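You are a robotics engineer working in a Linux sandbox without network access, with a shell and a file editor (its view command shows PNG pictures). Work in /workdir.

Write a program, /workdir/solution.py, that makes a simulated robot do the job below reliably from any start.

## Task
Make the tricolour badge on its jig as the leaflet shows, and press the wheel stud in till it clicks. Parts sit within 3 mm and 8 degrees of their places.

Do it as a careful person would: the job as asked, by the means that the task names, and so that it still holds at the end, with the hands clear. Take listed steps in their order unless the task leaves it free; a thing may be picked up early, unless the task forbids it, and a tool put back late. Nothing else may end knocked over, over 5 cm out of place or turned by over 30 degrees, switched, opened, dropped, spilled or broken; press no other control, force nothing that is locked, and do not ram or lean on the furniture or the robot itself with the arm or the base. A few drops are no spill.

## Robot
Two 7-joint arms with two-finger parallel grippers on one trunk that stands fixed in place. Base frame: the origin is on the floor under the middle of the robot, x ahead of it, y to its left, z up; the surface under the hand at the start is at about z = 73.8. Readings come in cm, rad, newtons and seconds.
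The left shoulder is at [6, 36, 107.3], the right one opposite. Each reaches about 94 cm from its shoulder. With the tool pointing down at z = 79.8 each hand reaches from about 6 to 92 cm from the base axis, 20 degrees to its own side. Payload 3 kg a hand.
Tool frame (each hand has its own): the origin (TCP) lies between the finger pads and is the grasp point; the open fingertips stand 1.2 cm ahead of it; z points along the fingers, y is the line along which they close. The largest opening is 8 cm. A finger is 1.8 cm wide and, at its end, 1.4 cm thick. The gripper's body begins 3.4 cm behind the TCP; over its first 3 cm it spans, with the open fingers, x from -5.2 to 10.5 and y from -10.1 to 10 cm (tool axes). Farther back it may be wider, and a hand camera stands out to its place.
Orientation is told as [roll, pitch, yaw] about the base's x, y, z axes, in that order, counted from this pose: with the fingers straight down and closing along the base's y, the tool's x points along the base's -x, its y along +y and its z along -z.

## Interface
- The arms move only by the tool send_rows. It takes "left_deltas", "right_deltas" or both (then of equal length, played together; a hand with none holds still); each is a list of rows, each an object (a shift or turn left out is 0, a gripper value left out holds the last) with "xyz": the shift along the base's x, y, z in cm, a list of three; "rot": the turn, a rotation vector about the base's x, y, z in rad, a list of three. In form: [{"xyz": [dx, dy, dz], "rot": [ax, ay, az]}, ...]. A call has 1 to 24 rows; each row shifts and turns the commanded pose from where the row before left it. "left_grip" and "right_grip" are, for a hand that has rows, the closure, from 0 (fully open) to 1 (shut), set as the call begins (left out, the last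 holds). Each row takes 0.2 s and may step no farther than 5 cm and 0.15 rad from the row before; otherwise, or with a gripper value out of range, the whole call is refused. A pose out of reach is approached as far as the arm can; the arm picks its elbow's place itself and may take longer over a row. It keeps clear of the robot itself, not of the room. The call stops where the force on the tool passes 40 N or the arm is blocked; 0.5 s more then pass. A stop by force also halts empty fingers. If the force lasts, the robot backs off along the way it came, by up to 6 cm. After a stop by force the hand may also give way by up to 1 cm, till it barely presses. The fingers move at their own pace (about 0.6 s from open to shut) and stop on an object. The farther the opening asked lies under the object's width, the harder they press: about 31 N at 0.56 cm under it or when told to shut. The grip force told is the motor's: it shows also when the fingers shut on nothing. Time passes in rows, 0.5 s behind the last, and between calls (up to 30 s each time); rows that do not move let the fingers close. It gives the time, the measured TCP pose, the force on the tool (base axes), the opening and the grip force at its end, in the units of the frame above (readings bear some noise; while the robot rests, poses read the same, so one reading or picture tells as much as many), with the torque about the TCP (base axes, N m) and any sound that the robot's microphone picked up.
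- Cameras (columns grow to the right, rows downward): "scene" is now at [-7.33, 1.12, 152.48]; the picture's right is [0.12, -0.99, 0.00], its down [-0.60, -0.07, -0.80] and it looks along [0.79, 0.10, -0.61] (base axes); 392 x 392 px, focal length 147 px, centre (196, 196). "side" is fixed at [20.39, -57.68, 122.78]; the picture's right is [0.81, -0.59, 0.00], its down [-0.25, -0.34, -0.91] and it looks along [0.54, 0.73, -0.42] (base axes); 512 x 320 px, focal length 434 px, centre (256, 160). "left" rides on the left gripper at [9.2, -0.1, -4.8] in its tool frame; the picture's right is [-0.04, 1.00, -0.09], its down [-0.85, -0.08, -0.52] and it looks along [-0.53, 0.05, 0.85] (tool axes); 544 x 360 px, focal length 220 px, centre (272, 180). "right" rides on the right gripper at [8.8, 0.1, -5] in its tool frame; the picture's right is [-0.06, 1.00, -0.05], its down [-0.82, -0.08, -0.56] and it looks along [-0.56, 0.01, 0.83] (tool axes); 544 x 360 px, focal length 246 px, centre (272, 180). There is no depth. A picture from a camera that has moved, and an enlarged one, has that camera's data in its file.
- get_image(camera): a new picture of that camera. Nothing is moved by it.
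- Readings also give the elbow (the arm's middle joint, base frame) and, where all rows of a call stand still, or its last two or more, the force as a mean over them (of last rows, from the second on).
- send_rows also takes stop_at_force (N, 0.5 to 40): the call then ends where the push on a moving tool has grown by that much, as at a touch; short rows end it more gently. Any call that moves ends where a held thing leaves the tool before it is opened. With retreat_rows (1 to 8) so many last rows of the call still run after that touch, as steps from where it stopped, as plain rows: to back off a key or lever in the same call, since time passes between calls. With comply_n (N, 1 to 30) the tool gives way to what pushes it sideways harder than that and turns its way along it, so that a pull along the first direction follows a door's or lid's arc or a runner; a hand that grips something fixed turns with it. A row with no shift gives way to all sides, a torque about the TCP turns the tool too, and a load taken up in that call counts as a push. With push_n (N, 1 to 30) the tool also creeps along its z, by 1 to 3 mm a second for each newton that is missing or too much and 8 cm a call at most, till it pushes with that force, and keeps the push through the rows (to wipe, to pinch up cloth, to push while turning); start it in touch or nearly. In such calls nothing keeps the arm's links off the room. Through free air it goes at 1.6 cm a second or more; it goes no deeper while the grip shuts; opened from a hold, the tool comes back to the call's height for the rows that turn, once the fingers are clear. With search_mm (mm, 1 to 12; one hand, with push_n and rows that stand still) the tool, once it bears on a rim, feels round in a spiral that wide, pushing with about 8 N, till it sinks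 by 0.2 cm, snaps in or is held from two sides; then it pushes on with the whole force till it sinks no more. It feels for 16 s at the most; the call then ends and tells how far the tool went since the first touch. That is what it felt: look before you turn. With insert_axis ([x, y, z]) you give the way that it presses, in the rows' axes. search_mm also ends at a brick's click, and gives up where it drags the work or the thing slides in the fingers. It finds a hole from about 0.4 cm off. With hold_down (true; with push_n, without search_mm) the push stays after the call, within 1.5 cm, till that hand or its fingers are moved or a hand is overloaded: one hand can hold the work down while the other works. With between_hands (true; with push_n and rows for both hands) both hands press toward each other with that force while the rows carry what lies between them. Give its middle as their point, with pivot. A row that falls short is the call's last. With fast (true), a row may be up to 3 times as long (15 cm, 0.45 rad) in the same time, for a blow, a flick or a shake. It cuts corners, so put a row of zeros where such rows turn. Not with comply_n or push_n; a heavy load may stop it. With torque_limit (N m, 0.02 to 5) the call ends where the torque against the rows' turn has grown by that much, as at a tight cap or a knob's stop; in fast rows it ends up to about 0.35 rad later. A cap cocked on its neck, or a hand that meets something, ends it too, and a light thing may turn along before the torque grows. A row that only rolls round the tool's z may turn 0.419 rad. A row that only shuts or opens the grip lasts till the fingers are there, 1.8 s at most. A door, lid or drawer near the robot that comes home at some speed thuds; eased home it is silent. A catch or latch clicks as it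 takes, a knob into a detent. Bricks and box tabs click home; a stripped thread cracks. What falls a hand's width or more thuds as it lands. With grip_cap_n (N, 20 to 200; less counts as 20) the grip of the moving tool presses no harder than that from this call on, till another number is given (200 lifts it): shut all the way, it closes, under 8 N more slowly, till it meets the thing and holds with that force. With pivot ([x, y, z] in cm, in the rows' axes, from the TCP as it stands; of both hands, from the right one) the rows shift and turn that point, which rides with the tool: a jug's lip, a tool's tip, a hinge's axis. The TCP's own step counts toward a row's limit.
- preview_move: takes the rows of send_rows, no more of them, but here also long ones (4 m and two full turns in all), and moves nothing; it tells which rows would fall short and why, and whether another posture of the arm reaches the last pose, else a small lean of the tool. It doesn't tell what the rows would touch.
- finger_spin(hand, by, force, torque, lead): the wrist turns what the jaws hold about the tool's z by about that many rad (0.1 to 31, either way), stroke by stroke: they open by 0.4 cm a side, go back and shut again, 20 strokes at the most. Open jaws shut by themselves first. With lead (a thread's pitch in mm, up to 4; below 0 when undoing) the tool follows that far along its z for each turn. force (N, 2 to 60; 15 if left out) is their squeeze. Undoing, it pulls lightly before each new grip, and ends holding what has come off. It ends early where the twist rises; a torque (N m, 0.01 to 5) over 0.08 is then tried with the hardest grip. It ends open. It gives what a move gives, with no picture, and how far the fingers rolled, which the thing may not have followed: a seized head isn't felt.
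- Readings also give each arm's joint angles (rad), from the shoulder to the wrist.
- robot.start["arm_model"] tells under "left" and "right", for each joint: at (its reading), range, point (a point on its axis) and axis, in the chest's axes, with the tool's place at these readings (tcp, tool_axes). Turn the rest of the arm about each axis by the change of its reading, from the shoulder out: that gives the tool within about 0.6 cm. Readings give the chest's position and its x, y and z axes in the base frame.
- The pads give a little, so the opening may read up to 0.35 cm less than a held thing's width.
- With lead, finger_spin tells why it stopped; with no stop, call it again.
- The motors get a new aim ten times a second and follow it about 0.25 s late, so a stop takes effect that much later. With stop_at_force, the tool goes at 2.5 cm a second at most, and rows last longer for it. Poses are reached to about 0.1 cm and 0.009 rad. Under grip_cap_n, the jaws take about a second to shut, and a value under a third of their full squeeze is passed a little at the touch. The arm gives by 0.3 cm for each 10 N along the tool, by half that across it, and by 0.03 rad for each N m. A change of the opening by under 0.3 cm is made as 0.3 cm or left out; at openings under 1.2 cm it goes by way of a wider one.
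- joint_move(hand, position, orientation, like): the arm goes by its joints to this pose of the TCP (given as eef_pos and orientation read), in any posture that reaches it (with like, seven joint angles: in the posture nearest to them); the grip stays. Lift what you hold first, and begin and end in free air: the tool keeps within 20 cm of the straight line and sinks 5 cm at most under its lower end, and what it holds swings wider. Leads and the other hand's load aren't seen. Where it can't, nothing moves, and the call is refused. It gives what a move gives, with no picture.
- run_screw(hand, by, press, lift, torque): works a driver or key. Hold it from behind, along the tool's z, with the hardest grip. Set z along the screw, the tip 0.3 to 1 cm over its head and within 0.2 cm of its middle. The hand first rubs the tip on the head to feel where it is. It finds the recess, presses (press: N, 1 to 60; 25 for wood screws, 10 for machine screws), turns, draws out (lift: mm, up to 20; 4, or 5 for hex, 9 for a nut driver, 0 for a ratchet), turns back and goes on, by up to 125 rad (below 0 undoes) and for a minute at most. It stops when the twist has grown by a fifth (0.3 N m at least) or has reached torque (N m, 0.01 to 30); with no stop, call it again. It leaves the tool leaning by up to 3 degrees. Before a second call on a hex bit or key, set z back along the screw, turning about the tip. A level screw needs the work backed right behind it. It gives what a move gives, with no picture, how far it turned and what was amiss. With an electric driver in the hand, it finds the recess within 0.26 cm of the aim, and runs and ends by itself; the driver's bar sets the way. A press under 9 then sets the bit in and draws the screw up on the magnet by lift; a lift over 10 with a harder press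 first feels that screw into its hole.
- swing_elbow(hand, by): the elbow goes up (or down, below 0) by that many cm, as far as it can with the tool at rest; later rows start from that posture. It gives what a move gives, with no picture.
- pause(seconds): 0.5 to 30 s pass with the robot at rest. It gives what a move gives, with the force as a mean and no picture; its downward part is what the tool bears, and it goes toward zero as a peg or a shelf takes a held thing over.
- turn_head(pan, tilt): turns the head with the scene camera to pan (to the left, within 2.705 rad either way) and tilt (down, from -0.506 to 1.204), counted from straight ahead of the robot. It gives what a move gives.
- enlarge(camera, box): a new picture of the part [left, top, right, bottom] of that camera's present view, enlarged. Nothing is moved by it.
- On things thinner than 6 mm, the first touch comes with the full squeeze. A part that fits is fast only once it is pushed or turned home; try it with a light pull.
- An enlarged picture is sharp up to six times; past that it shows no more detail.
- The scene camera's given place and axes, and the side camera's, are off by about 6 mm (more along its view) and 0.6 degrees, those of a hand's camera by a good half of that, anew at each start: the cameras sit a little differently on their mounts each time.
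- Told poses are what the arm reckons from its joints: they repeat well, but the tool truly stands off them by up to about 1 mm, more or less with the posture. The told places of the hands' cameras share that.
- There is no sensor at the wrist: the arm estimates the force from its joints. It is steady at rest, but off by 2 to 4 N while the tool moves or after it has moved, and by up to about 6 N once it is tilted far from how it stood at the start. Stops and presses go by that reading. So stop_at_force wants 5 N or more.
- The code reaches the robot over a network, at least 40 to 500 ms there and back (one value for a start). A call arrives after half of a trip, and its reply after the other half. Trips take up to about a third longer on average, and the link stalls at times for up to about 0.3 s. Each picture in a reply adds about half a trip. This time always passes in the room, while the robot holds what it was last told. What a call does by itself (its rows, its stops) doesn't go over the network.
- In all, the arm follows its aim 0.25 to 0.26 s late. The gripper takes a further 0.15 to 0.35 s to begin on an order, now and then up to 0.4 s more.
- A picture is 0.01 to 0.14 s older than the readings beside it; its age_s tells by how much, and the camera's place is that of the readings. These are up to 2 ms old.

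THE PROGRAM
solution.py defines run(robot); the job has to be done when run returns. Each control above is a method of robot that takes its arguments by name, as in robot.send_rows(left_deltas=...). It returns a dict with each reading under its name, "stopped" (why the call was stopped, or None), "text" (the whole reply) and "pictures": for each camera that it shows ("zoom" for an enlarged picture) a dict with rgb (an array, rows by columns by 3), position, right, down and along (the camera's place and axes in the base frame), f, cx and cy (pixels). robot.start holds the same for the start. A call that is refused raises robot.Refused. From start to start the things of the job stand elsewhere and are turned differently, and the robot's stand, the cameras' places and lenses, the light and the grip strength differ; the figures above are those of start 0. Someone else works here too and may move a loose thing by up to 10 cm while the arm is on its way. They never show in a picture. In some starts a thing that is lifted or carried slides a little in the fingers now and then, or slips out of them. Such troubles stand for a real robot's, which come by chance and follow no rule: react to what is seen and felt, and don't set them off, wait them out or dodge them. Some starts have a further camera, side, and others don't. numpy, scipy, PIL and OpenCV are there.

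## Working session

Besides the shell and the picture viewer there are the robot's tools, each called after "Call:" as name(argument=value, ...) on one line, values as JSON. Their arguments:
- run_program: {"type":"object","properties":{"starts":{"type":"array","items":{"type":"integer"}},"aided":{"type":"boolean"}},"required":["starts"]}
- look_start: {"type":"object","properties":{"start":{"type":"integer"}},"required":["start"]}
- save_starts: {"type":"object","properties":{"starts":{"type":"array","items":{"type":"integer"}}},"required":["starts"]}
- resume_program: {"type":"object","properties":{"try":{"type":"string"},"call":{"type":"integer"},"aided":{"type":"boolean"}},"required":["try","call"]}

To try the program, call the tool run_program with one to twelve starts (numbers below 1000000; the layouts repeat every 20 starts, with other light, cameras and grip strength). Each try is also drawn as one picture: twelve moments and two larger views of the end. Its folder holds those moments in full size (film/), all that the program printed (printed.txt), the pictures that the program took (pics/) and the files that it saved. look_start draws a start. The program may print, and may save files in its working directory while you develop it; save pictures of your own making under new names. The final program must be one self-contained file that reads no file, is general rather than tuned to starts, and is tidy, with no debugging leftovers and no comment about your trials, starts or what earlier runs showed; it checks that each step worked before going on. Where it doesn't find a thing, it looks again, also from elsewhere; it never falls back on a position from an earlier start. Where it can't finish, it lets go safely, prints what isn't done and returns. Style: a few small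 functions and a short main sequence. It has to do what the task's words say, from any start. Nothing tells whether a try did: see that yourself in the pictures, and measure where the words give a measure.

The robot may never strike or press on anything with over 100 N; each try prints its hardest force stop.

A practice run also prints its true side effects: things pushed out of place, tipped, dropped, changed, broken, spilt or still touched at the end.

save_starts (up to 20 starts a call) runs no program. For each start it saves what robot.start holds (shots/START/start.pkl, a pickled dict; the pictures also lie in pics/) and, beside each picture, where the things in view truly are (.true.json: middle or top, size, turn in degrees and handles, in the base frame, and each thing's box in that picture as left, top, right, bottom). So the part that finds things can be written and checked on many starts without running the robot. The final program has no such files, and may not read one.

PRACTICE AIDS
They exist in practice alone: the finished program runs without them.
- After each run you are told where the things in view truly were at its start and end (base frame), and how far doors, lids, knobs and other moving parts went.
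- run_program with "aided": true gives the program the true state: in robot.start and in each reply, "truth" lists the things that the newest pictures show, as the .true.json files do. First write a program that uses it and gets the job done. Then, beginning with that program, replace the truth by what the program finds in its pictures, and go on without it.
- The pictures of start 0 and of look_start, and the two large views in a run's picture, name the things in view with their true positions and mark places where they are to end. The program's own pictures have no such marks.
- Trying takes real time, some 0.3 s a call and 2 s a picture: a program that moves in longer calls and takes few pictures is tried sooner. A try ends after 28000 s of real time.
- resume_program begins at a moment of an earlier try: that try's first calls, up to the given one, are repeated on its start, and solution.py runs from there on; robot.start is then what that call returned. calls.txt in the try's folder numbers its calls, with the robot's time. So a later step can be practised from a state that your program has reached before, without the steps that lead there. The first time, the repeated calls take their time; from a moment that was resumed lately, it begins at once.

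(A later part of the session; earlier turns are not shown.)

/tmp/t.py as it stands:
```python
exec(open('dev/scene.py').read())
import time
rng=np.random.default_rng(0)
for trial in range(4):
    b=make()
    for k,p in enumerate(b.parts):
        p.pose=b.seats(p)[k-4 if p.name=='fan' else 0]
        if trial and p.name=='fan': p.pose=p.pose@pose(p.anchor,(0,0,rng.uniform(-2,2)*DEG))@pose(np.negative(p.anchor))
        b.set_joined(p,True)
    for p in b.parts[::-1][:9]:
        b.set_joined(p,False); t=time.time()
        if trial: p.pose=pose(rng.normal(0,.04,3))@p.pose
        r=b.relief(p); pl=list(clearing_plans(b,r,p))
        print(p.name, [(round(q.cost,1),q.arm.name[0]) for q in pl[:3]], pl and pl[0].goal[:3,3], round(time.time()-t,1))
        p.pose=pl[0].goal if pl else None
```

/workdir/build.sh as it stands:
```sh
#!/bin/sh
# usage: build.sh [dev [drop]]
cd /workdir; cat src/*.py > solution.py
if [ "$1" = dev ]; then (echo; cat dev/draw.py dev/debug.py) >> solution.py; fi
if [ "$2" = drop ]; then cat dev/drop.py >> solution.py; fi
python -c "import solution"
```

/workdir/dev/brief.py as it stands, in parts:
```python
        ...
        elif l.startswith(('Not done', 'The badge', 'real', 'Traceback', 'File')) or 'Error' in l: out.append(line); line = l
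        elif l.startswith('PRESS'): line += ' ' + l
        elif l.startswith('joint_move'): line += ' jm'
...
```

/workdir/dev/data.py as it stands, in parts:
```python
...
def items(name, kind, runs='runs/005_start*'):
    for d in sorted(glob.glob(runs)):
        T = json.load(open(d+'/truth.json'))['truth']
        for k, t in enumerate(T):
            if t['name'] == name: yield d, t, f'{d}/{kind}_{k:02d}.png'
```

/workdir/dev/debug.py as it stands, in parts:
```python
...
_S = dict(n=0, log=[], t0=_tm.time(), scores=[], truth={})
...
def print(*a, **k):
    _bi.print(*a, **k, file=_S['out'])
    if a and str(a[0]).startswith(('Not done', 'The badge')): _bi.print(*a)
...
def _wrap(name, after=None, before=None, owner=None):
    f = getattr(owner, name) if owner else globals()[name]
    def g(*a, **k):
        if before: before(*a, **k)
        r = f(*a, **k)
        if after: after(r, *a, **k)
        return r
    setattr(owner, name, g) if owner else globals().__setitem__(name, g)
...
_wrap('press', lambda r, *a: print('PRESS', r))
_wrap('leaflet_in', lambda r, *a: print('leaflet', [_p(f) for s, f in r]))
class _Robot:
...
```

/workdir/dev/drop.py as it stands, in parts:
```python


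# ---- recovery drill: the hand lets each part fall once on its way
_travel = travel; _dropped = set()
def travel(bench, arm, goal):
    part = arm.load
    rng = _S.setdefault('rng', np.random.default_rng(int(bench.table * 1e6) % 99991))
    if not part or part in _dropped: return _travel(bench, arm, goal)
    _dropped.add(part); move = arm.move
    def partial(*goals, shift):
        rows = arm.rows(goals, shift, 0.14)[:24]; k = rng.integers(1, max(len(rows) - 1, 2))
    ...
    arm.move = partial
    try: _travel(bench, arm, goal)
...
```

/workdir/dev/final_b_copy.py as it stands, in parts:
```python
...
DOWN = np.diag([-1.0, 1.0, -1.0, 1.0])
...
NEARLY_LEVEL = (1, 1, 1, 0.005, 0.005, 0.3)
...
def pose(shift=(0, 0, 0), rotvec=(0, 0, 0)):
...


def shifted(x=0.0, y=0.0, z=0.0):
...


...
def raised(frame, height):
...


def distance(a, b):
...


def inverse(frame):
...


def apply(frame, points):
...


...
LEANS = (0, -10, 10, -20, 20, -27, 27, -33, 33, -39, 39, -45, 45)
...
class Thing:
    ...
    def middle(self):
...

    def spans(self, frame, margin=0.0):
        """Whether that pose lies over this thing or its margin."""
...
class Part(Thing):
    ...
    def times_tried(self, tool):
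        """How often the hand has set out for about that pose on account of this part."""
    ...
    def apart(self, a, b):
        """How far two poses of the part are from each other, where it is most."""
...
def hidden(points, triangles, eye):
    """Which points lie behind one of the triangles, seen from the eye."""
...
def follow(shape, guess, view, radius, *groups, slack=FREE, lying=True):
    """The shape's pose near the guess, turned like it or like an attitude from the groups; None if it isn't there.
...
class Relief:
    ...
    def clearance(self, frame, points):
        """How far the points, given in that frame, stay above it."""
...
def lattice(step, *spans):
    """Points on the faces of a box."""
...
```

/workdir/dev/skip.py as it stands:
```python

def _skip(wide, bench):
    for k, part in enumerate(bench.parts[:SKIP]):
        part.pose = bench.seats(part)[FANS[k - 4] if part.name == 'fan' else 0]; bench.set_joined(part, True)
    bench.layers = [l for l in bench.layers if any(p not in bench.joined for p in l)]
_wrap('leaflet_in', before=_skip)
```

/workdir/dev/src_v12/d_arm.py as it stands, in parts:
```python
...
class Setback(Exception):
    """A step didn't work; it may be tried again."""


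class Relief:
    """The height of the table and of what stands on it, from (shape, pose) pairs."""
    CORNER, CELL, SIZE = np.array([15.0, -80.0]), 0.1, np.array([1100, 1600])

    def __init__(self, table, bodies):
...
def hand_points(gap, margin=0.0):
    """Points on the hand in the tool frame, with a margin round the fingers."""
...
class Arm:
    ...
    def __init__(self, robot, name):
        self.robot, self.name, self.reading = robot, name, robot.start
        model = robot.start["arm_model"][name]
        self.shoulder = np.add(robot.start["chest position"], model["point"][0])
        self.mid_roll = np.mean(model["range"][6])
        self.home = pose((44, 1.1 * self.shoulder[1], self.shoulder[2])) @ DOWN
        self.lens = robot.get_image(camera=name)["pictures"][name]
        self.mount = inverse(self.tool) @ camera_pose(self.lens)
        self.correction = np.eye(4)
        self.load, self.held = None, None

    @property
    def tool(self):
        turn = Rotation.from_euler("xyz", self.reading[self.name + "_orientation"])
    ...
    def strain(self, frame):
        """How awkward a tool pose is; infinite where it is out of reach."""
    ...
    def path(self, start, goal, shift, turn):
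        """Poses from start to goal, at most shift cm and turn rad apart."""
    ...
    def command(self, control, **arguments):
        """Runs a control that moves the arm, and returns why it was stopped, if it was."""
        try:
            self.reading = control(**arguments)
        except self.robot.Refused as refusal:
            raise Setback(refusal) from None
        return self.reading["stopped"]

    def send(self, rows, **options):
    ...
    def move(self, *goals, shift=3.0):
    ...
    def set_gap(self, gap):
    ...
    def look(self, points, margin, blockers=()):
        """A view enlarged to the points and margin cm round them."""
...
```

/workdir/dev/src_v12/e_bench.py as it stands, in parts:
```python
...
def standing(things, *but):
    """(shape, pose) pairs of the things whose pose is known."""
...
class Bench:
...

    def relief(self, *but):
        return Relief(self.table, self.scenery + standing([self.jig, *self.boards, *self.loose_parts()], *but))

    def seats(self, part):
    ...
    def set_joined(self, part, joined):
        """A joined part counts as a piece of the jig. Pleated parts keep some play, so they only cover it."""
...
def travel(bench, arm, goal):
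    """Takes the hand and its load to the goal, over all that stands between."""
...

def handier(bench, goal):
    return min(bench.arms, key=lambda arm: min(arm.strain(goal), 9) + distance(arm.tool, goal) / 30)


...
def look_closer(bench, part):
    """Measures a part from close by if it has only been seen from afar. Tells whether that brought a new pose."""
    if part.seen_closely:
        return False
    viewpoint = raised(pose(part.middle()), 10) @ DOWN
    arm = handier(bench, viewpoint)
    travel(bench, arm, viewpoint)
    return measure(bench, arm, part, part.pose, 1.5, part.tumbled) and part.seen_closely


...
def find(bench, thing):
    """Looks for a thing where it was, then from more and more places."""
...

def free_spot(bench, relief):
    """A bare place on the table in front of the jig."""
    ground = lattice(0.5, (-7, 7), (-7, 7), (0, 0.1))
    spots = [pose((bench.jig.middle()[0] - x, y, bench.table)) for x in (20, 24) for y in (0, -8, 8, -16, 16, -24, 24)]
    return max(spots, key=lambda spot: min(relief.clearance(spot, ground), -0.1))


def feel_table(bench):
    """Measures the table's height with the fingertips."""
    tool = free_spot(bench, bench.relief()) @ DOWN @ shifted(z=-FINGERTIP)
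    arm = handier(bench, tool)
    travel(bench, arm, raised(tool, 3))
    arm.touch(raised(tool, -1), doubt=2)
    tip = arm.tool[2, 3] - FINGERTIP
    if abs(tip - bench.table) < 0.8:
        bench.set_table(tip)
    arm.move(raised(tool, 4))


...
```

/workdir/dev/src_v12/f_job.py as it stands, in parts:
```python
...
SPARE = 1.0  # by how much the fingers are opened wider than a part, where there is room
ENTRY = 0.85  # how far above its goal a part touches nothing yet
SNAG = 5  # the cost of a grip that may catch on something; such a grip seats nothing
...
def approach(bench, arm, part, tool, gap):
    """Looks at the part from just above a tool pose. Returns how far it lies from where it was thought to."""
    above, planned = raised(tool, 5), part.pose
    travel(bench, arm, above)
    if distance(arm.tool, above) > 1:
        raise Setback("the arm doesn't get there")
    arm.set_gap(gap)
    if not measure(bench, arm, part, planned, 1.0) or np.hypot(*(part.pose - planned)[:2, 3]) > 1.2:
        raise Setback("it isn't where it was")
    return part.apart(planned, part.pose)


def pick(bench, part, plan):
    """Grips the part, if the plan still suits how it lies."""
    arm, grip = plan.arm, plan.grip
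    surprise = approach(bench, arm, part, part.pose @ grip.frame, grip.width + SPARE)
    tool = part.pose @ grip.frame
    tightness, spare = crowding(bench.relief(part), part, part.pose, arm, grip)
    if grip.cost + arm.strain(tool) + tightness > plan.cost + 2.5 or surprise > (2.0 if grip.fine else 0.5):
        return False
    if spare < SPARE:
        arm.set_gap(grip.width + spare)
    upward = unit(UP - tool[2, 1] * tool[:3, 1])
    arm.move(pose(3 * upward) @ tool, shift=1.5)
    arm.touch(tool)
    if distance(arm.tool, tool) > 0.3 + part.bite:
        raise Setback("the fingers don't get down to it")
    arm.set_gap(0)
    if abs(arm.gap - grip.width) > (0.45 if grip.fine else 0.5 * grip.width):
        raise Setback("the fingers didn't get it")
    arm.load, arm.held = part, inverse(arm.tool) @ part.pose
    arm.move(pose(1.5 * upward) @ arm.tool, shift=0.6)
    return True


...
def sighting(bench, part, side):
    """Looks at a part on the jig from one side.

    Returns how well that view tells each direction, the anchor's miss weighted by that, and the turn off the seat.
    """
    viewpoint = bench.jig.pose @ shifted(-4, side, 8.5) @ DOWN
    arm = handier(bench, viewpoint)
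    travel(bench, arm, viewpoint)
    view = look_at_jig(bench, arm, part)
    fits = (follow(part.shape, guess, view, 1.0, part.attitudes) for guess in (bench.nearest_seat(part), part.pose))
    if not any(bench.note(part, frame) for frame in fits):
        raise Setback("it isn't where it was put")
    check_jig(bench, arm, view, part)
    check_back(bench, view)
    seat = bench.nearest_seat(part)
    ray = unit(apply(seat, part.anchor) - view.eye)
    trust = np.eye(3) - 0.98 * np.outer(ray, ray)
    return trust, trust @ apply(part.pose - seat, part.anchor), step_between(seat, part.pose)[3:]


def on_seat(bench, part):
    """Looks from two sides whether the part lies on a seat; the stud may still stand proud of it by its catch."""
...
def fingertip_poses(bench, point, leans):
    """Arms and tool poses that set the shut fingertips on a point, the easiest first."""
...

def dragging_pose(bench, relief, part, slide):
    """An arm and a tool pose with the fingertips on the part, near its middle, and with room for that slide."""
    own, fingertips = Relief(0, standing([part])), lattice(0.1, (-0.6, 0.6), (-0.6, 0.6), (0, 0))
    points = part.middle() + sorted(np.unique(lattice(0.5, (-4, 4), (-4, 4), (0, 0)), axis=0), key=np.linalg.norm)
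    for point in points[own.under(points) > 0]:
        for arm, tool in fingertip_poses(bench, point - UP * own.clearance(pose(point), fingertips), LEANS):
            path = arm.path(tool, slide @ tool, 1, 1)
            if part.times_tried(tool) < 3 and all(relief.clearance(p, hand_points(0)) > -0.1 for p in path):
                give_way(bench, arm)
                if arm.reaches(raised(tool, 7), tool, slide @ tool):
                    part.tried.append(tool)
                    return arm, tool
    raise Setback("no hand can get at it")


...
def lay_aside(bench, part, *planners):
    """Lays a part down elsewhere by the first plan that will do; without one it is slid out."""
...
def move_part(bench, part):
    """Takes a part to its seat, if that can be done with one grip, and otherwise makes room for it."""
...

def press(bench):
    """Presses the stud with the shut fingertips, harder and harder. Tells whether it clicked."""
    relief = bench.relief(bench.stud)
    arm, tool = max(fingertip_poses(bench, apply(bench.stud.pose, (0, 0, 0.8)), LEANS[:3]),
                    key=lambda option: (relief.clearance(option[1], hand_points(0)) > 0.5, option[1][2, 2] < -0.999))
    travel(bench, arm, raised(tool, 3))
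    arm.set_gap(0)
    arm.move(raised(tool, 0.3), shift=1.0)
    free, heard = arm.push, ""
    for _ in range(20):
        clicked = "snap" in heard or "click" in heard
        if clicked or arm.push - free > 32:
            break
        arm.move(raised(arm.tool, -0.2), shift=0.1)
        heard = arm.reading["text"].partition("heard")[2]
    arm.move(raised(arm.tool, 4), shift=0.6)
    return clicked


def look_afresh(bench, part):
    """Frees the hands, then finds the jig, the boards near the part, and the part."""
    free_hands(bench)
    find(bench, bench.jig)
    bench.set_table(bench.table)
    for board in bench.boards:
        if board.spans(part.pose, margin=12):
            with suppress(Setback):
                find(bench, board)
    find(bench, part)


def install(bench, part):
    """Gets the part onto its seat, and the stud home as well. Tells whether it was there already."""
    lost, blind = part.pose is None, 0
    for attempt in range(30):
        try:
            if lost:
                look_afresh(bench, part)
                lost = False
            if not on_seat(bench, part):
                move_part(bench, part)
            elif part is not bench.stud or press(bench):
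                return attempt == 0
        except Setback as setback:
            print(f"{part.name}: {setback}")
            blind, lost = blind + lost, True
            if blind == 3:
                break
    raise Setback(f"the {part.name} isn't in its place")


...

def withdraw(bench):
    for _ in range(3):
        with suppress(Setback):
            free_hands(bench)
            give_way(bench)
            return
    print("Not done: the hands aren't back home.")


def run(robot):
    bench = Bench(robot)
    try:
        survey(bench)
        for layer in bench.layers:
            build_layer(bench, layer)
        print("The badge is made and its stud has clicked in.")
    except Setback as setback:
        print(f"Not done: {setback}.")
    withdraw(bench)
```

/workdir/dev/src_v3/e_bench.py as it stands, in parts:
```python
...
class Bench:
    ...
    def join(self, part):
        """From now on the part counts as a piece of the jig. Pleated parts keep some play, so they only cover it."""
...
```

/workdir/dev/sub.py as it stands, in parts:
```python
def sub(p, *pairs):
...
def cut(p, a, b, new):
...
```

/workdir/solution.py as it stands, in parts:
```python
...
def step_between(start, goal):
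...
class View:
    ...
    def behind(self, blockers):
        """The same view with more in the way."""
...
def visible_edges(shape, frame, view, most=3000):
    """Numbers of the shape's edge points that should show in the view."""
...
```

```bash
cd /workdir && python - <<'E'
exec(open('dev/sub.py').read())
cut('src/e_bench.py', 'def free_spot', 'def feel_table', '''def free_spot(bench, relief):
    """The place in front of the jig that has most bare table round it."""
    squares = [lattice(0.5, (-half, half), (-half, half), (0, 0.1)) for half in range(3, 8)]
    spots = [pose((bench.jig.middle()[0] - x, y, bench.table)) for x in (20, 24) for y in (0, -8, 8, -16, 16, -24, 24)]
    return max(spots, key=lambda spot: sum(relief.clearance(spot, square) > -0.1 for square in squares))


''')
E
sed -i 's/print(p.name, \[/print(p.name, sorted(float(crowding(r,p,p.pose,b.arms[0],g)[0]) for g in p.grips)[:3], [/; s/round(q.cost,1)/round(float(q.cost),1)/' /tmp/t.py; python /tmp/t.py
```

```text
wheel stud [0.0, 0.0, 0.0] [(0.6, 'l'), (1.0, 'l'), (2.0, 'l')] [51.69  0.   76.15] 0.7
small rosette [0.0, 0.0, 0.0] [(0.3, 'l'), (0.3, 'l'), (0.3, 'l')] [ 51.69 -16.    74.1 ] 0.8
large rosette [0.0, 0.0, 0.0] [(0.3, 'l'), (0.3, 'l'), (0.3, 'l')] [51.69 16.   74.1 ] 0.8
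fan [3.5, 3.5, 3.5] [(4.2, 'l'), (4.7, 'l'), (5.0, 'l')] [52.88 -5.94 73.55] 0.6
fan [0.5, 0.5, 0.5] [(3.3, 'l'), (3.5, 'l'), (3.8, 'l')] [ 52.88 -26.06  73.55] 0.7
fan [0.0, 0.0, 0.0] [(1.4, 'l'), (1.8, 'l'), (1.9, 'l')] [49.32  8.   73.55] 0.4
orange tail [2.0, 2.0, 2.0] [(12.3, 'l'), (12.4, 'r'), (12.7, 'r')] [56.26 22.86 73.73] 0.6
white tail [2.0, 2.0, 2.0] [(5.8, 'l'), (6.0, 'r'), (6.1, 'r')] [56.4   0.   73.73] 0.6
green tail [0.0, 0.0, 0.0] [(12.5, 'r'), (12.6, 'l'), (13.1, 'r')] [52.99  4.53 73.73] 0.8
wheel stud [0.0, 0.0, 0.0] [(0.6, 'l'), (1.0, 'l'), (2.0, 'l')] [51.69  0.   76.15] 0.8
small rosette [0.0, 0.0, 0.0] [(0.3, 'l'), (0.3, 'l'), (0.3, 'l')] [ 51.69 -16.    74.1 ] 0.9
large rosette [0.0, 0.0, 0.0] [(0.3, 'l'), (0.3, 'l'), (0.3, 'l')] [51.69 16.   74.1 ] 0.9
fan [3.5, 3.5, 3.5] [(4.2, 'l'), (5.0, 'l'), (5.1, 'l')] [52.94 -5.98 73.55] 0.5
fan [0.5, 0.5, 0.5] [(2.2, 'l'), (2.6, 'l'), (2.9, 'r')] [ 52.84 -26.07  73.55] 0.7
fan [0.0, 0.0, 0.0] [(1.4, 'l'), (1.4, 'l'), (1.6, 'l')] [49.32  7.98 73.55] 0.4
orange tail [2.0, 2.0, 2.0] [(12.3, 'l'), (12.4, 'r'), (12.7, 'r')] [56.26 22.86 73.73] 0.6
white tail [2.0, 2.0, 2.0] [(10.8, 'l'), (11.0, 'r'), (11.1, 'r')] [56.4   0.   73.73] 0.6
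green tail [0.0, 0.0, 0.0] [(11.0, 'r'), (11.1, 'l'), (11.6, 'r')] [52.99  4.53 73.73] 0.8
wheel stud [0.0, 0.0, 0.0] [(0.6, 'l'), (1.0, 'l'), (2.0, 'l')] [51.69  0.   76.15] 0.8
small rosette [0.0, 0.0, 0.0] [(0.3, 'l'), (0.3, 'l'), (0.3, 'l')] [ 51.69 -16.    74.1 ] 0.9
large rosette [0.0, 0.0, 0.0] [(0.3, 'l'), (0.3, 'l'), (0.3, 'l')] [51.69 16.   74.1 ] 0.9
fan [3.5, 3.5, 3.5] [(4.2, 'l'), (4.7, 'l'), (5.0, 'l')] [52.93 -5.98 73.55] 0.6
fan [0.0, 0.0, 0.5] [(1.3, 'l'), (2.3, 'l'), (2.6, 'l')] [ 52.86 -26.06  73.55] 0.6
fan [0.0, 0.0, 0.0] [(1.4, 'l'), (1.5, 'l'), (1.7, 'l')] [49.32  7.97 73.55] 0.4
orange tail [2.0, 2.0, 2.0] [(12.3, 'l'), (12.4, 'r'), (12.7, 'r')] [56.26 22.86 73.73] 0.6
white tail [2.0, 2.0, 2.0] [(5.8, 'l'), (6.0, 'r'), (6.1, 'r')] [56.4   0.   73.73] 0.6
green tail [0.0, 0.0, 0.0] [(12.5, 'r'), (12.6, 'l'), (13.1, 'r')] [52.99  4.53 73.73] 0.8
wheel stud [0.0, 0.0, 0.0] [(0.6, 'l'), (1.0, 'l'), (2.0, 'l')] [51.69  0.   76.15] 0.7
small rosette [0.0, 0.0, 0.0] [(0.3, 'l'), (0.3, 'l'), (0.3, 'l')] [ 51.69 -16.    74.1 ] 0.9
large rosette [0.0, 0.0, 0.0] [(0.3, 'l'), (0.3, 'l'), (0.3, 'l')] [51.69 16.   74.1 ] 0.9
fan [3.5, 3.5, 3.5] [(3.8, 'l'), (4.2, 'l'), (4.3, 'l')] [52.94 -5.98 73.55] 0.6
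fan [0.5, 0.5, 0.5] [(1.8, 'l'), (2.2, 'l'), (2.6, 'l')] [ 52.83 -26.08  73.55] 0.6
fan [0.0, 0.0, 0.0] [(1.4, 'l'), (1.4, 'l'), (1.7, 'l')] [49.32  8.02 73.55] 0.5
orange tail [2.0, 2.0, 2.0] [(12.3, 'l'), (12.4, 'r'), (12.7, 'r')] [56.26 22.86 73.73] 0.6
white tail [2.0, 2.0, 2.0] [(5.8, 'l'), (6.0, 'r'), (6.1, 'r')] [56.4   0.   73.73] 0.6
green tail [0.0, 0.0, 0.0] [(12.5, 'r'), (12.6, 'l'), (13.1, 'r')] [52.99  4.53 73.73] 0.8
```

```bash
cd /workdir && python - <<'E'
exec(open('dev/sub.py').read())
sub('src/d_arm.py',
('''    """A step didn't work; it may be tried again."""

''','''    """A step didn't work; it may be tried again."""


class Knocked(Exception):
    """Parts that were in their places aren't any more."""

'''),
('''        self.load, self.held = None, None

''','''        self.load, self.held = None, None
        self.clicked = False

'''),
('''        """Runs a control that moves the arm, and returns why it was stopped, if it was."""
''','''        """Runs a control that moves the arm, listening for a click. Returns why it was stopped, if it was."""
'''),
('''            raise Setback(refusal) from None
''','''            raise Setback(refusal) from None
        self.clicked |= any(word in self.reading["text"].partition("heard")[2] for word in ("click", "snap"))
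'''))
sub('src/f_job.py',
('''    arm.load, arm.held = part, inverse(arm.tool) @ part.pose
''','''    arm.load, arm.held = part, inverse(arm.tool) @ part.pose
    for listener in bench.arms:
        listener.clicked = False
'''),
('''            if part.times_tried(tool) < 3 and all(relief.clearance(p, hand_points(0)) > -0.1 for p in path):
''','''            has_room = all(relief.clearance(p, hand_points(0)) > -0.1 for p in arm.path(tool, slide @ tool, 1, 1))
            if has_room and part.times_tried(tool) < 3 and in_sight(bench, part, raised(tool, HOVER) @ arm.mount):
'''),
('''            path = arm.path(tool, slide @ tool, 1, 1)
''',''),
('''def dragging_pose(''','''def in_sight(bench, part, camera):
    """Whether the jig leaves most of the part to be seen from there."""
    jig = bench.jig
    return hidden(apply(part.pose, part.shape.points), apply(jig.pose, jig.shape.triangles), camera[:3, 3]).mean() < 0.2


def dragging_pose('''),
('raised(tool, 5), part.pose','raised(tool, HOVER), part.pose'),
('''ENTRY = 0.85''','''HOVER = 5  # from how far above a part the hand takes its last look at it
ENTRY = 0.85'''),
('''    viewpoint = bench.jig.pose @ shifted(-4, side, 8.5) @ DOWN
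    arm = handier(bench, viewpoint)
    travel(bench, arm, viewpoint)
''','''    arm = hand_to(bench, bench.jig.pose @ shifted(-4, side, 8.5) @ DOWN)
'''))
sub('src/e_bench.py',
('''def handier(bench, goal):
    return min(bench.arms, key=lambda arm: min(arm.strain(goal), 9) + distance(arm.tool, goal) / 30)
''','''def hand_to(bench, goal):
    """Takes the handier arm's tool to the goal, and returns that arm."""
    handier = min(bench.arms, key=lambda arm: min(arm.strain(goal), 9) + distance(arm.tool, goal) / 30)
    travel(bench, handier, goal)
    return handier
'''),
('''    viewpoint = raised(pose(part.middle()), 10) @ DOWN
    arm = handier(bench, viewpoint)
    travel(bench, arm, viewpoint)
''','''    arm = hand_to(bench, raised(pose(part.middle()), 10) @ DOWN)
'''),
('''    arm = handier(bench, tool)
    travel(bench, arm, raised(tool, 3))
''','''    arm = hand_to(bench, raised(tool, 3))
'''),
('''    def relief(self, *but):''','''    def beneath(self, part):
        """The parts of the layers before this one's."""
        return list(itertools.chain(*itertools.takewhile(lambda layer: part not in layer, self.layers)))

    def clicked(self):
        """Whether a click has been heard since the last part was picked up."""
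        return any(arm.clicked for arm in self.arms)

    def relief(self, *but):'''))
cut('src/f_job.py','def press(bench)','def look_afresh','''def press(bench):
    """Presses the stud with the shut fingertips, harder and harder, till it clicks."""
    relief = bench.relief(bench.stud)
    arm, tool = max(fingertip_poses(bench, apply(bench.stud.pose, (0, 0, 0.8)), LEANS[:3]),
                    key=lambda option: (relief.clearance(option[1], hand_points(0)) > 0.5, option[1][2, 2] < -0.999))
    travel(bench, arm, raised(tool, 3))
    arm.set_gap(0)
    arm.move(raised(tool, 0.8), shift=0.6)
    free = arm.push
    for _ in range(24):
        if not bench.clicked() and arm.push - free < 32:
            arm.move(raised(arm.tool, -0.2), shift=0.1)
    arm.move(raised(arm.tool, 4), shift=0.6)
    if not bench.clicked():
        raise Setback("it doesn't click")


# ---------------------------------------------------------------- the job


''')
cut('src/f_job.py','def install(bench','def withdraw','''def stays(bench, arm, part):
    """Whether a joined part shows on its seat, as far as the other parts leave it to be seen."""
    view = arm.look(apply(part.pose, part.shape.vertices), 1.0, standing(bench.parts, part))
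    seen = follow(part.shape, part.pose, view, 0.6, part.outlines, slack=NEARLY_LEVEL, lying=False)
    return seen is not None and any(part.apart(seat, seen) < 0.8 for seat in bench.seats(part))


def check_layers(bench, parts):
    """Makes sure that joined parts are still in their places. Under the fans too little of the back shows for that."""
    doubtful = parts[1:] if any(part.pleated for part in bench.joined) else parts
    for side in (-5, 5):
        if doubtful:
            arm = hand_to(bench, bench.jig.pose @ shifted(-6, side, 11) @ DOWN)
            doubtful = [part for part in doubtful if not stays(bench, arm, part)]
    if doubtful:
        raise Knocked(*doubtful)


def put_on(bench, part):
    """Brings the part a step nearer to its seat, or presses the stud home. Tells whether that is done."""
    if not on_seat(bench, part):
        move_part(bench, part)
        return False
    if part is bench.stud and not bench.clicked():
        check_layers(bench, bench.beneath(part))
        press(bench)
    return True


def take_off(bench, part):
    """Lays the part aside if it is on the jig. Tells whether it is off."""
    if bench.jig.spans(part.pose):
        lay_aside(bench, part, clearing_plans)
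    return not bench.jig.spans(part.pose)


def persist(bench, part, step):
    """Repeats a step till it is done, and tells whether it was at once.

    After a setback the part is found afresh; then, and after handling it on the jig, the layers under it are checked.
    """
    lost, blind, troubled = part.pose is None, 0, False
    for attempt in range(30):
        try:
            if lost:
                look_afresh(bench, part)
                lost = False
            if troubled:
                check_layers(bench, [other for other in bench.beneath(part) if other in bench.joined])
            troubled = bench.jig.spans(part.pose, margin=2)
            if step(bench, part):
                return attempt == 0
        except Setback as setback:
            print(f"{part.name}: {setback}")
            blind, lost, troubled = blind + lost, True, True
            if blind == 3:
                break
    raise Setback(f"the {part.name} isn't in its place")


def build_layer(bench, layer):
    """Puts on parts that lie side by side, going round till each has been seen in place since the last was handled."""
    sound = 0
    for part in 5 * layer:
        bench.set_joined(part, False)
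        sound = sound + 1 if persist(bench, part, put_on) else 1
        bench.set_joined(part, True)
        if sound == len(layer):
            return
    raise Setback(f"the {layer[0].name} and its neighbours don't stay in their places")


def strip(bench, knocked):
    """Finds parts that have been knocked out of place, and takes off the layers above them."""
    for part in knocked:
        print(f"{part.name}: it has left its seat")
        bench.set_joined(part, False)
        with suppress(Setback):
            find(bench, part)
    for part in reversed(bench.parts):
        if knocked[0] in bench.beneath(part):
            bench.set_joined(part, False)
            persist(bench, part, take_off)


def assemble(bench):
    """Builds the layers in their order, and again from where one has been knocked out of place."""
    knocked = ()
    for _ in range(6):
        try:
            if knocked:
                strip(bench, knocked)
            for layer in bench.layers:
                if any(part not in bench.joined for part in layer):
                    build_layer(bench, layer)
            return
        except Knocked as mishap:
            knocked = mishap.args
    raise Setback("the badge keeps coming apart")


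''')
sub('src/f_job.py',('''        for layer in bench.layers:
            build_layer(bench, layer)
        print("The badge''','''        assemble(bench)
        print("The badge'''))
E
grep -n "handier" src/*.py dev/debug.py
```

```text
src/e_bench.py:126:    """Takes the handier arm's tool to the goal, and returns that arm."""
src/e_bench.py:127:    handier = min(bench.arms, key=lambda arm: min(arm.strain(goal), 9) + distance(arm.tool, goal) / 30)
src/e_bench.py:128:    travel(bench, handier, goal)
src/e_bench.py:129:    return handier
```

```bash
cd /workdir && python - <<'E'
exec(open('dev/sub.py').read())
sub('src/e_bench.py',
('''        """Whether a click has been heard since the last part was picked up."""
        return any(arm.clicked for arm in self.arms)
''','''        """Whether the stud is on the jig, and a click has been heard since it was picked up."""
        return self.jig.spans(self.stud.pose) and any(arm.clicked for arm in self.arms)
'''))
cut('src/f_job.py','def stays(bench','def take_off','''def stays(bench, arm, part):
    """Whether a joined part shows on its seat, or is too much covered by other parts to tell."""
    view = arm.look(apply(part.pose, part.shape.vertices), 1.0)
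    covered = view.behind(standing(bench.parts, part))
    if len(visible_edges(part.shape, part.pose, covered)) < 0.3 * len(visible_edges(part.shape, part.pose, view)):
        return True
    seen = follow(part.shape, part.pose, covered, 0.6, part.outlines, slack=NEARLY_LEVEL, lying=False)
    return seen is not None and any(part.apart(seat, seen) < 0.8 for seat in bench.seats(part))


def check_beneath(bench, part):
    """Makes sure that what has been joined in the layers under the part is still in place."""
    doubtful = [other for other in bench.beneath(part) if other in bench.joined]
    for side in (-5, 5):
        if doubtful:
            arm = hand_to(bench, bench.jig.pose @ shifted(-6, side, 11) @ DOWN)
            doubtful = [other for other in doubtful if not stays(bench, arm, other)]
    if doubtful:
        raise Knocked(*doubtful)


def put_on(bench, part):
    """Brings the part a step nearer to its seat, and there presses the stud home. Tells whether that is done."""
    if not on_seat(bench, part):
        move_part(bench, part)
        return False
    if part is bench.stud:
        check_beneath(bench, part)
        press(bench)
    return True


''')
sub('src/f_job.py',
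('''    for attempt in range(30):
        try:
''','''    for attempt in range(30):
        if bench.clicked():
            return False
        try:
'''),
('''check_layers(bench, [other for other in bench.beneath(part) if other in bench.joined])''','check_beneath(bench, part)'),
('''        if knocked[0] in bench.beneath(part):
''','''        if bench.jig.spans(part.pose) and any(other not in bench.joined for other in bench.beneath(part)):
'''),
('''            if knocked:
                strip(bench, knocked)
''','''            strip(bench, knocked)
'''),
('''    """Repeats a step till it is done, and tells whether it was at once.
''','''    """Repeats a step till it is done or the stud has clicked, and tells whether it was done at once.
'''))
sub('dev/debug.py',("_wrap('leaflet_in'","""_ve = []
_wrap('visible_edges', lambda r, *a, **k: len(_ve) < 2 and _ve.append(len(r)))
def _stays(r, bench, arm, part):
    f = _S['scores'] and max(_S['scores'], key=score_of)
    print(f"STAYS {part.name} {r} share {_ve[0] / max(_ve[1], 1):.2f} of {_ve[1]}", f and f"#{_S['n']} score {f[1]:.2f} apart {min(part.apart(s, f[0]) for s in bench.seats(part)):.2f} d {step_between(part.pose, f[0])*[1,1,1,57,57,57]}")
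_wrap('stays', _stays, lambda *a: (_ve.clear(), _S['scores'].clear()))
_wrap('leaflet_in'"""))
E
cat > dev/probe.py <<'E'

# ---- probe: look at all joined parts after each layer, without acting on it
def _probe(r, bench, layer):
    if not bench.clicked():
        for side in (-5, 5):
            arm = hand_to(bench, bench.jig.pose @ shifted(-6, side, 11) @ DOWN)
            for other in list(bench.joined): stays(bench, arm, other)
_wrap('build_layer', _probe)
E
./build.sh dev && cat dev/probe.py >> solution.py && python -c "import solution"
```

```text
(no output)
```

Call:
run_program(starts=[119,150,105,88])

```text
start 119: the program ran to its end; ended at 671 s after 448 calls; force stops 0; side effects: none; picture: runs/047_start119/film.png
truly, at the start (base frame, cm): badge back middle [76.2, 16.6, 75.2], turned -111.0 degrees; badge tail middle [65.1, 10.6, 75.5], turned -99.0 degrees; badge tail middle [64.1, 5.9, 75.5], turned 64.0 degrees; badge tail middle [64.9, 15.4, 75.5], turned -98.0 degrees; pleated fan middle [61.1, -25.2, 75.7], turned -80.0 degrees; pleated fan middle [67.8, -24.0, 75.7], turned -67.0 degrees; pleated fan middle [74.3, -22.6, 75.7], turned -25.0 degrees; large rosette middle [57.7, -32.0, 74.9], turned -151.0 degrees; small rosette middle [67.0, -35.3, 75.1], turned 35.0 degrees; wheel stud middle [77.1, -30.2, 75.7], turned 8.0 degrees; tail board middle [69.1, 10.2, 74.5], turned -97.0 degrees; badge jig middle [70.5, -7.8, 75.7], turned -93.0 degrees; rosette board middle [68.8, -28.7, 75.4], turned -80.0 degrees
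truly, at the end (base frame, cm): badge back middle [75.0, -8.0, 77.4], turned -94.0 degrees; badge tail middle [68.4, -4.6, 77.5], turned -107.0 degrees; badge tail middle [67.6, -7.6, 77.5], turned -93.0 degrees; badge tail middle [68.0, -10.7, 77.5], turned -78.0 degrees; pleated fan middle [74.4, -10.1, 78.1], turned 147.0 degrees; pleated fan middle [78.1, -8.2, 78.1], turned -93.0 degrees; pleated fan middle [74.6, -5.9, 78.1], turned 27.0 degrees; large rosette middle [75.7, -8.0, 78.6], turned -147.0 degrees; small rosette middle [75.7, -8.0, 79.3], turned 33.0 degrees; wheel stud middle [75.7, -8.1, 79.0], turned -61.0 degrees; rosette board middle [68.8, -28.7, 75.4], turned -80.0 degrees
The badge is made and its stud has clicked in.

start 150: the program ran to its end; ended at 796 s after 492 calls; force stops 0; side effects: none; picture: runs/047_start150/film.png
truly, at the start (base frame, cm): badge back middle [79.0, 28.3, 75.5], turned -103.0 degrees; badge tail middle [62.9, 20.6, 76.0], turned -82.0 degrees; badge tail middle [62.4, 29.6, 75.7], turned -65.0 degrees; badge tail middle [62.6, 25.6, 76.0], turned 110.0 degrees; pleated fan middle [61.8, -6.6, 76.2], turned -94.0 degrees; pleated fan middle [68.6, -7.0, 76.2], turned -94.0 degrees; pleated fan middle [75.3, -7.2, 76.2], turned -47.0 degrees; large rosette middle [58.2, -18.8, 75.6], turned 17.0 degrees; small rosette middle [66.9, -14.4, 75.6], turned 177.0 degrees; wheel stud middle [78.1, -20.7, 76.1], turned 32.0 degrees; tail board middle [67.0, 25.7, 74.9], turned -85.0 degrees; badge jig middle [68.1, 8.7, 76.2], turned -88.0 degrees; flag middle [74.3, 62.1, 75.9], its own corners [[71.7, 54.4, 74.5], [68.3, 63.9, 74.1], [68.6, 70.5, 74.1], [84.0, 59.1, 74.2]], 36%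 lying open; rosette board middle [68.4, -11.8, 75.9], turned -94.0 degrees
truly, at the end (base frame, cm): badge back middle [72.7, 8.8, 77.9], turned -87.0 degrees; badge tail middle [65.7, 11.6, 77.9], turned -102.0 degrees; badge tail middle [65.2, 8.5, 77.9], turned -88.0 degrees; badge tail middle [65.9, 5.6, 77.9], turned -74.0 degrees; pleated fan middle [75.8, 8.9, 78.6], turned -87.0 degrees; pleated fan middle [72.3, 6.7, 78.6], turned 152.0 degrees; pleated fan middle [72.1, 10.8, 78.6], turned 32.0 degrees; large rosette middle [73.4, 8.8, 79.0], turned 16.0 degrees; small rosette middle [73.4, 8.8, 79.7], turned 172.0 degrees; wheel stud middle [73.4, 8.8, 79.5], turned -97.0 degrees; tail board middle [66.9, 25.8, 74.9], turned -84.0 degrees; white t-shirt middle [75.4, -47.2, 77.9], its own corners (two of the hem, then the upper outer ends) [[75.1, -41.0, 74.6], [75.8, -47.3, 74.6], [66.1, -51.4, 74.5], [83.0, -42.0, 74.5]], the middle of its top edge [75.4, -56.2, 74.8], 19% lying open
The badge is made and its stud has clicked in.

start 105: the program ran to its end; ended at 592 s after 423 calls; force stops 0; side effects: none; picture: runs/047_start105/film.png
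truly, at the start (base frame, cm): badge back middle [71.9, 15.3, 74.7], turned -101.0 degrees; badge tail middle [57.6, 25.4, 75.0], turned -92.0 degrees; badge tail middle [58.6, 15.8, 75.0], turned -87.0 degrees; badge tail middle [58.5, 20.7, 75.0], turned -86.0 degrees; pleated fan middle [52.2, -11.5, 75.2], turned -110.0 degrees; pleated fan middle [59.0, -11.5, 75.2], turned -120.0 degrees; pleated fan middle [65.8, -11.5, 75.2], turned -113.0 degrees; large rosette middle [52.8, -24.7, 74.8], turned 97.0 degrees; small rosette middle [62.2, -27.4, 73.8], turned -177.0 degrees; wheel stud middle [68.4, -23.2, 75.2], turned 127.0 degrees; rosette board middle [59.2, -16.3, 74.9], turned -90.0 degrees; tail board middle [62.6, 20.9, 74.0], turned -87.0 degrees; badge jig middle [62.2, 2.9, 75.2], turned -89.0 degrees; badge leaflet middle [89.4, 5.4, 86.4], turned -89.0 degrees; white t-shirt middle [65.2, -53.3, 77.0], its own corners (two of the hem, then the upper outer ends) [[65.3, -47.1, 73.6], [65.6, -53.4, 73.6], [55.7, -57.1, 73.6], [73.1, -48.5, 73.6]], the middle of its top edge [64.7, -62.3, 73.8], 19% lying open; laundry tray middle [64.6, -53.2, 75.8], turned -91.0 degrees
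truly, at the end (base frame, cm): badge back middle [66.7, 2.8, 76.9], turned -89.0 degrees; badge tail middle [59.8, 5.9, 77.0], turned -104.0 degrees; badge tail middle [59.2, 2.7, 77.0], turned -90.0 degrees; badge tail middle [59.9, -0.3, 77.0], turned -76.0 degrees; pleated fan middle [66.1, 4.9, 77.6], turned 33.0 degrees; pleated fan middle [69.8, 2.9, 77.6], turned -87.0 degrees; pleated fan middle [66.2, 0.7, 77.6], turned 153.0 degrees; large rosette middle [67.4, 2.8, 78.1], turned 93.0 degrees; small rosette middle [67.4, 2.8, 78.8], turned -177.0 degrees; wheel stud middle [67.4, 2.9, 78.5], turned -148.0 degrees; white t-shirt middle [65.2, -53.3, 77.0], its own corners (two of the hem, then the upper outer ends) [[65.3, -47.1, 73.6], [65.6, -53.4, 73.6], [55.7, -57.1, 73.6], [73.1, -48.5, 73.6]], the middle of its top edge [64.7, -62.3, 73.8], 19% lying open; laundry tray middle [64.6, -53.2, 75.8], turned -91.0 degrees; tail board middle [62.6, 20.9, 74.0], turned -87.0 degrees; rosette board middle [59.1, -16.2, 74.9], turned -90.0 degrees; flag middle [70.0, 55.9, 74.9], its own corners [[67.1, 48.3, 73.6], [64.2, 58.0, 73.2], [64.8, 64.6, 73.2], [79.6, 52.4, 73.3]], 36% lying open
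The badge is made and its stud has clicked in.

start 88: the program ran to its end; ended at 871 s after 504 calls; force stops 0; side effects: none; picture: runs/047_start88/film.png
truly, at the start (base frame, cm): badge back middle [83.3, 22.0, 74.6], turned 93.0 degrees; badge tail middle [63.9, 27.1, 75.8], turned -102.0 degrees; badge tail middle [65.8, 36.2, 75.8], turned -106.0 degrees; badge tail middle [65.2, 31.3, 75.8], turned -98.0 degrees; pleated fan middle [65.6, -5.4, 76.0], turned -105.0 degrees; pleated fan middle [72.1, -7.1, 76.0], turned -105.0 degrees; pleated fan middle [78.7, -8.9, 76.0], turned -105.0 degrees; large rosette middle [61.0, -12.4, 75.5], turned -110.0 degrees; small rosette middle [72.1, -19.1, 75.5], turned -37.0 degrees; wheel stud middle [86.5, -6.6, 74.7], turned -110.0 degrees; rosette board middle [71.1, -11.8, 75.7], turned -105.0 degrees; tail board middle [69.0, 30.3, 74.7], turned -104.0 degrees; white t-shirt middle [77.7, -45.4, 77.7], its own corners (two of the hem, then the upper outer ends) [[77.4, -39.2, 74.4], [78.1, -45.5, 74.4], [68.4, -49.7, 74.3], [85.2, -40.2, 74.3]], the middle of its top edge [77.7, -54.5, 74.6], 19% lying open; badge jig middle [73.4, 10.1, 76.0], turned -105.0 degrees; laundry tray middle [77.1, -45.3, 76.6], turned -88.0 degrees
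truly, at the end (base frame, cm): badge back middle [77.8, 8.8, 77.7], turned -105.0 degrees; badge tail middle [71.9, 13.5, 77.7], turned -120.0 degrees; badge tail middle [70.6, 10.8, 77.7], turned -107.0 degrees; badge tail middle [70.4, 7.7, 77.7], turned -92.0 degrees; pleated fan middle [77.7, 10.9, 78.4], turned 14.0 degrees; pleated fan middle [76.7, 6.9, 78.4], turned 135.0 degrees; pleated fan middle [80.7, 8.0, 78.4], turned -104.0 degrees; large rosette middle [78.4, 8.6, 78.8], turned -111.0 degrees; small rosette middle [78.4, 8.6, 79.5], turned -1.0 degrees; wheel stud middle [78.4, 8.6, 79.3], turned 111.0 degrees; tail board middle [69.0, 30.3, 74.7], turned -104.0 degrees; white t-shirt middle [77.7, -45.4, 77.7], its own corners (two of the hem, then the upper outer ends) [[77.4, -39.2, 74.4], [78.1, -45.5, 74.4], [68.4, -49.7, 74.3], [85.2, -40.2, 74.3]], the middle of its top edge [77.7, -54.5, 74.6], 19% lying open
The badge is made and its stud has clicked in.
```

```bash
cd /workdir && cat > dev/stays.py <<'E'
import sys,glob,re,collections
for d in sorted(glob.glob(f'runs/{sys.argv[1]}*')):
    print('==',d); S=collections.defaultdict(list)
    for l in open(d+'/log.txt'):
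        m=re.match(r'STAYS (.*) (True|False) share (\S+) of (\d+) (?:#(\d+) score (\S+) apart (\S+))?',l)
        if m: S[m[1]].append(f"{'' if m[2]=='True' else 'FALSE#'+m[5]+':'}{m[3][1:]}"+(f"/{m[6][1:]}/{m[7][1:]}" if m[5] else ''))
    for k,v in S.items():
        if 'tail' in k:
            sc=[x.split('/') for x in v if '/' in x]; print(k,len(v),'min score',min(s[1] for s in sc),'max apart',max(s[2] for s in sc),[x for x in v if 'F' in x])
        else: print(k,' '.join(v))
E
python dev/stays.py 047; python dev/brief.py 047 '!!|NOTSEAT|real' | cut -c1-200
```

```text
== runs/047_start105
back .00/.60/.20 .00/.57/.13 .84/.58/.18 .83/.58/.16 .28 .27 .06 .07 .06 .07 .07
orange tail 9 min score .60 max apart .20 []
green tail 9 min score .54 max apart .21 []
white tail 9 min score .36 max apart .29 []
fan .98/.62/.07 .95/.65/.12 .00/.62/.21 .00/.65/.03 .95/.65/.12 .98/.63/.15 .49/.57/.10 .26 .57/.54/.08 .62/.57/.08 .22 .43/.55/.11 .50/.56/.12 .21 .58/.55/.08 .63/.55/.09 .20 .43/.54/.13 .16 .58/.56/.14 .50/.58/.10
large rosette .00/.65/.11 .00/.64/.11 .50/.62/.14 .50/.61/.13 .46/.64/.21
small rosette .00/.57/.16 .00/.61/.11 .52/.53/.20
== runs/047_start119
back .00/.61/.14 .00/.58/.07 .83/.59/.14 .83/.58/.09 .27 .27 .06 .06 .06 .06 .06
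orange tail 9 min score .56 max apart .20 []
green tail 9 min score .51 max apart .19 []
white tail 9 min score .37 max apart .28 []
fan .98/.60/.14 .95/.62/.12 .00/.58/.07 .00/.63/.09 .95/.61/.13 .98/.61/.05 .46/.55/.24 .27 .61/.54/.15 .58/.60/.15 .25 .48/.59/.08 .45/.56/.21 .22 .60/.57/.13 .58/.60/.20 .22 .47/.57/.07 .16 .60/.56/.17 .45/.56/.26
large rosette .00/.66/.27 .00/.68/.21 .53/.59/.24 .53/.65/.20 .47/.61/.30
small rosette .98/.61/.37 .99/.59/.35 .53/.56/.36
== runs/047_start150
back .00/.59/.11 .00/.56/.10 .95/.61/.18 .84/.60/.13 .83/.58/.11 .28 .27 .07 .06 .07 .06 .07
orange tail 9 min score .56 max apart .16 []
green tail 9 min score .54 max apart .25 []
white tail 9 min score .42 max apart .15 []
fan .95/.65/.22 .98/.64/.23 .00/.59/.09 .95/.66/.13 .00/.63/.11 .98/.64/.06 .25 .48/.67/.34 .60/.58/.11 .23 .61/.63/.18 .47/.62/.05 .19 .47/.66/.19 .61/.59/.10 .23 .60/.62/.12 .47/.65/.16 .47/.68/.10 .61/.55/.05 .15
large rosette .00/.68/.13 .00/.70/.05 .50/.65/.08 .50/.65/.06 .45/.68/.12
small rosette .00/.64/.09 .99/.63/.12 .55/.61/.18
== runs/047_start88
back .00/.55/.08 .00/.49/.07 .83/.53/.07 .83/.49/.07 .26 .28 .06 .06 .06 .06 .06
orange tail 9 min score .53 max apart .22 []
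green tail 9 min score .52 max apart .39 []
white tail 9 min score .50 max apart .40 []
fan .95/.57/.13 .00/.59/.11 .98/.60/.13 .95/.55/.20 .98/.56/.10 .00/.60/.13 .25 .59/.56/.12 .46/.61/.09 .26 .46/.55/.08 .60/.55/.09 .22 .61/.53/.17 .44/.60/.19 .25 .46/.53/.09 .57/.54/.16 .61/.54/.13 .43/.62/.20 .15
large rosette .00/.64/.23 .00/.62/.19 .53/.61/.22 .54/.59/.15 .49/.58/.12
small rosette .98/.60/.39 .98/.59/.33 .56/.55/.29
== 047_start105
real 625 cpu 130
== 047_start119
real 659 cpu 99
== 047_start150
[42] back left c1.01 #16:0.62 [53]the held thing left the tool; the commanded pose i !! the held thing left the tool; the comman #17:0.69 #18:0.58 #19:0.49 pv
[149] white tail left c0.58 #47:0.53 !! it isn't where it was #48:0.57 #49:0.59 #50:0.62
real 747 cpu 108
== 047_start88
real 869 cpu 195
```

```bash
cd /workdir && cat > dev/trouble.py <<'E'

def _once(*a):
    if not _S.get('once'):
        _S['once'] = 1; raise Setback('DRILL')
_wrap('put_on', before=_once)
E
sed -i "s/        elif l.startswith('PRESS'): line/        elif l.startswith('STAYS'): line += '' if 'True' in l else ' ' + l[6:70]\n        elif l.startswith('PRESS'): line/" dev/brief.py
./build.sh dev && (echo "SKIP, FANS = 7, (0,1,2)"; cat dev/skip.py dev/trouble.py) >> solution.py
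```

```text
(no output)
```

Call:
resume_program(try="045_start150", call=330)

```text
start 150: the program ran to its end; ended at 3968 s after 495 calls; force stops 0; side effects: none; picture: runs/048_start150/film.png
truly, at the start (base frame, cm): badge back middle [79.0, 28.3, 75.5], turned -103.0 degrees; badge tail middle [62.9, 20.6, 76.0], turned -82.0 degrees; badge tail middle [62.4, 29.6, 75.7], turned -65.0 degrees; badge tail middle [62.6, 25.6, 76.0], turned 110.0 degrees; pleated fan middle [61.8, -6.6, 76.2], turned -94.0 degrees; pleated fan middle [68.6, -7.0, 76.2], turned -94.0 degrees; pleated fan middle [75.3, -7.2, 76.2], turned -47.0 degrees; large rosette middle [58.2, -18.8, 75.6], turned 17.0 degrees; small rosette middle [66.9, -14.4, 75.6], turned 177.0 degrees; wheel stud middle [78.1, -20.7, 76.1], turned 32.0 degrees; tail board middle [67.0, 25.7, 74.9], turned -85.0 degrees; badge jig middle [68.1, 8.7, 76.2], turned -88.0 degrees; flag middle [74.3, 62.1, 75.9], its own corners [[71.7, 54.4, 74.5], [68.3, 63.9, 74.1], [68.6, 70.5, 74.1], [84.0, 59.1, 74.2]], 36% lying open; rosette board middle [68.4, -11.8, 75.9], turned -94.0 degrees
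truly, at the end (base frame, cm): badge back middle [72.6, 8.9, 77.9], turned -88.0 degrees; badge tail middle [65.6, 11.6, 77.9], turned -102.0 degrees; badge tail middle [65.1, 8.6, 77.9], turned -88.0 degrees; badge tail middle [65.8, 5.5, 77.9], turned -73.0 degrees; pleated fan middle [48.1, 0.7, 74.4], turned -89.0 degrees; pleated fan middle [72.4, 5.9, 78.3], turned 150.0 degrees; pleated fan middle [47.9, -16.0, 74.4], turned 31.0 degrees; large rosette middle [71.0, 3.7, 77.8], turned 13.0 degrees; small rosette middle [66.9, -14.4, 75.6], turned 177.0 degrees; wheel stud middle [78.1, -20.7, 76.1], turned -58.0 degrees; tail board middle [67.0, 25.4, 74.9], turned -85.0 degrees; white t-shirt middle [75.4, -47.2, 77.9], its own corners (two of the hem, then the upper outer ends) [[75.1, -41.0, 74.6], [75.8, -47.3, 74.6], [66.1, -51.4, 74.5], [83.0, -42.0, 74.5]], the middle of its top edge [75.4, -56.2, 74.8], 19% lying open; laundry tray middle [74.8, -47.1, 76.8], turned -88.0 degrees
Not done: the fan isn't in its place.
```

```bash
cd /workdir && python dev/brief.py 048 | cut -c1-330; grep STAYS runs/048*/log.txt | cut -c1-150 | head -30
```

```text
== 048_start150
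 cal0.47 cal0.43 #1:0.3
PLAN none fan
[33] DRAG fan c0 #8NONE(fan 0.31) !! it isn't where it was #9:0.46 #10:0.64 #11:0.63 #12:0.47 #13NONE(fan 0.13) #14:0.5 #15NONE(fan 0.2) #16NONE(fan 0.29) #17NONE(fan 0.26) #18:0.41
[62] fan left c9.22 #19:0.63 !! it isn't where it was #20:0.44 #21:0.63 #22:0.62 #23:0.51 #24NONE(fan 0.19) #25:0.49 #26NONE(fan 0.13) #27:0.48
[88] OVERTURN fan left c6.22 #28:0.63 !! it isn't where it was #29:0.46 jm #30:0.63 #31:0.63 #32:0.51 #33NONE(fan 0.13) #34NONE(fan 0.21) #35:0.4 #36:0.47
[116] OVERTURN fan right c6.70 #37:0.62 !! it isn't where it was #38:0.47 #39:0.62 #40:0.63 #41:0.52 #42NONE(fan 0.13) #43:0.4
[141] fan left c10.51 #44:0.46 #45:0.5
[163] fan left c3.09 #46:0.66 jm #47:0.53
[187] fan left c2.47 #48NONE(fan 0.14) !! it isn't where it was #49:0.5 #50:0.63 #51:0.63 #52NONE(fan 0.23) #53NONE(fan 0.14) #54NONE(fan 0.28) #55NONE(fan 0.14) #56NONE(fan 0.19) #57NONE(fan 0.25) #58NONE(fan 0.2) #59NONE(fan 0.25) #60NONE(fan 0.24) #61NONE(fan 0.12) #62:0.74 #63NONE(fan 0.27) #64NONE(fan 0.23) #65NONE(fan 0.18
Not done: the fan isn't in its place.
real 4867 cpu 2728
```

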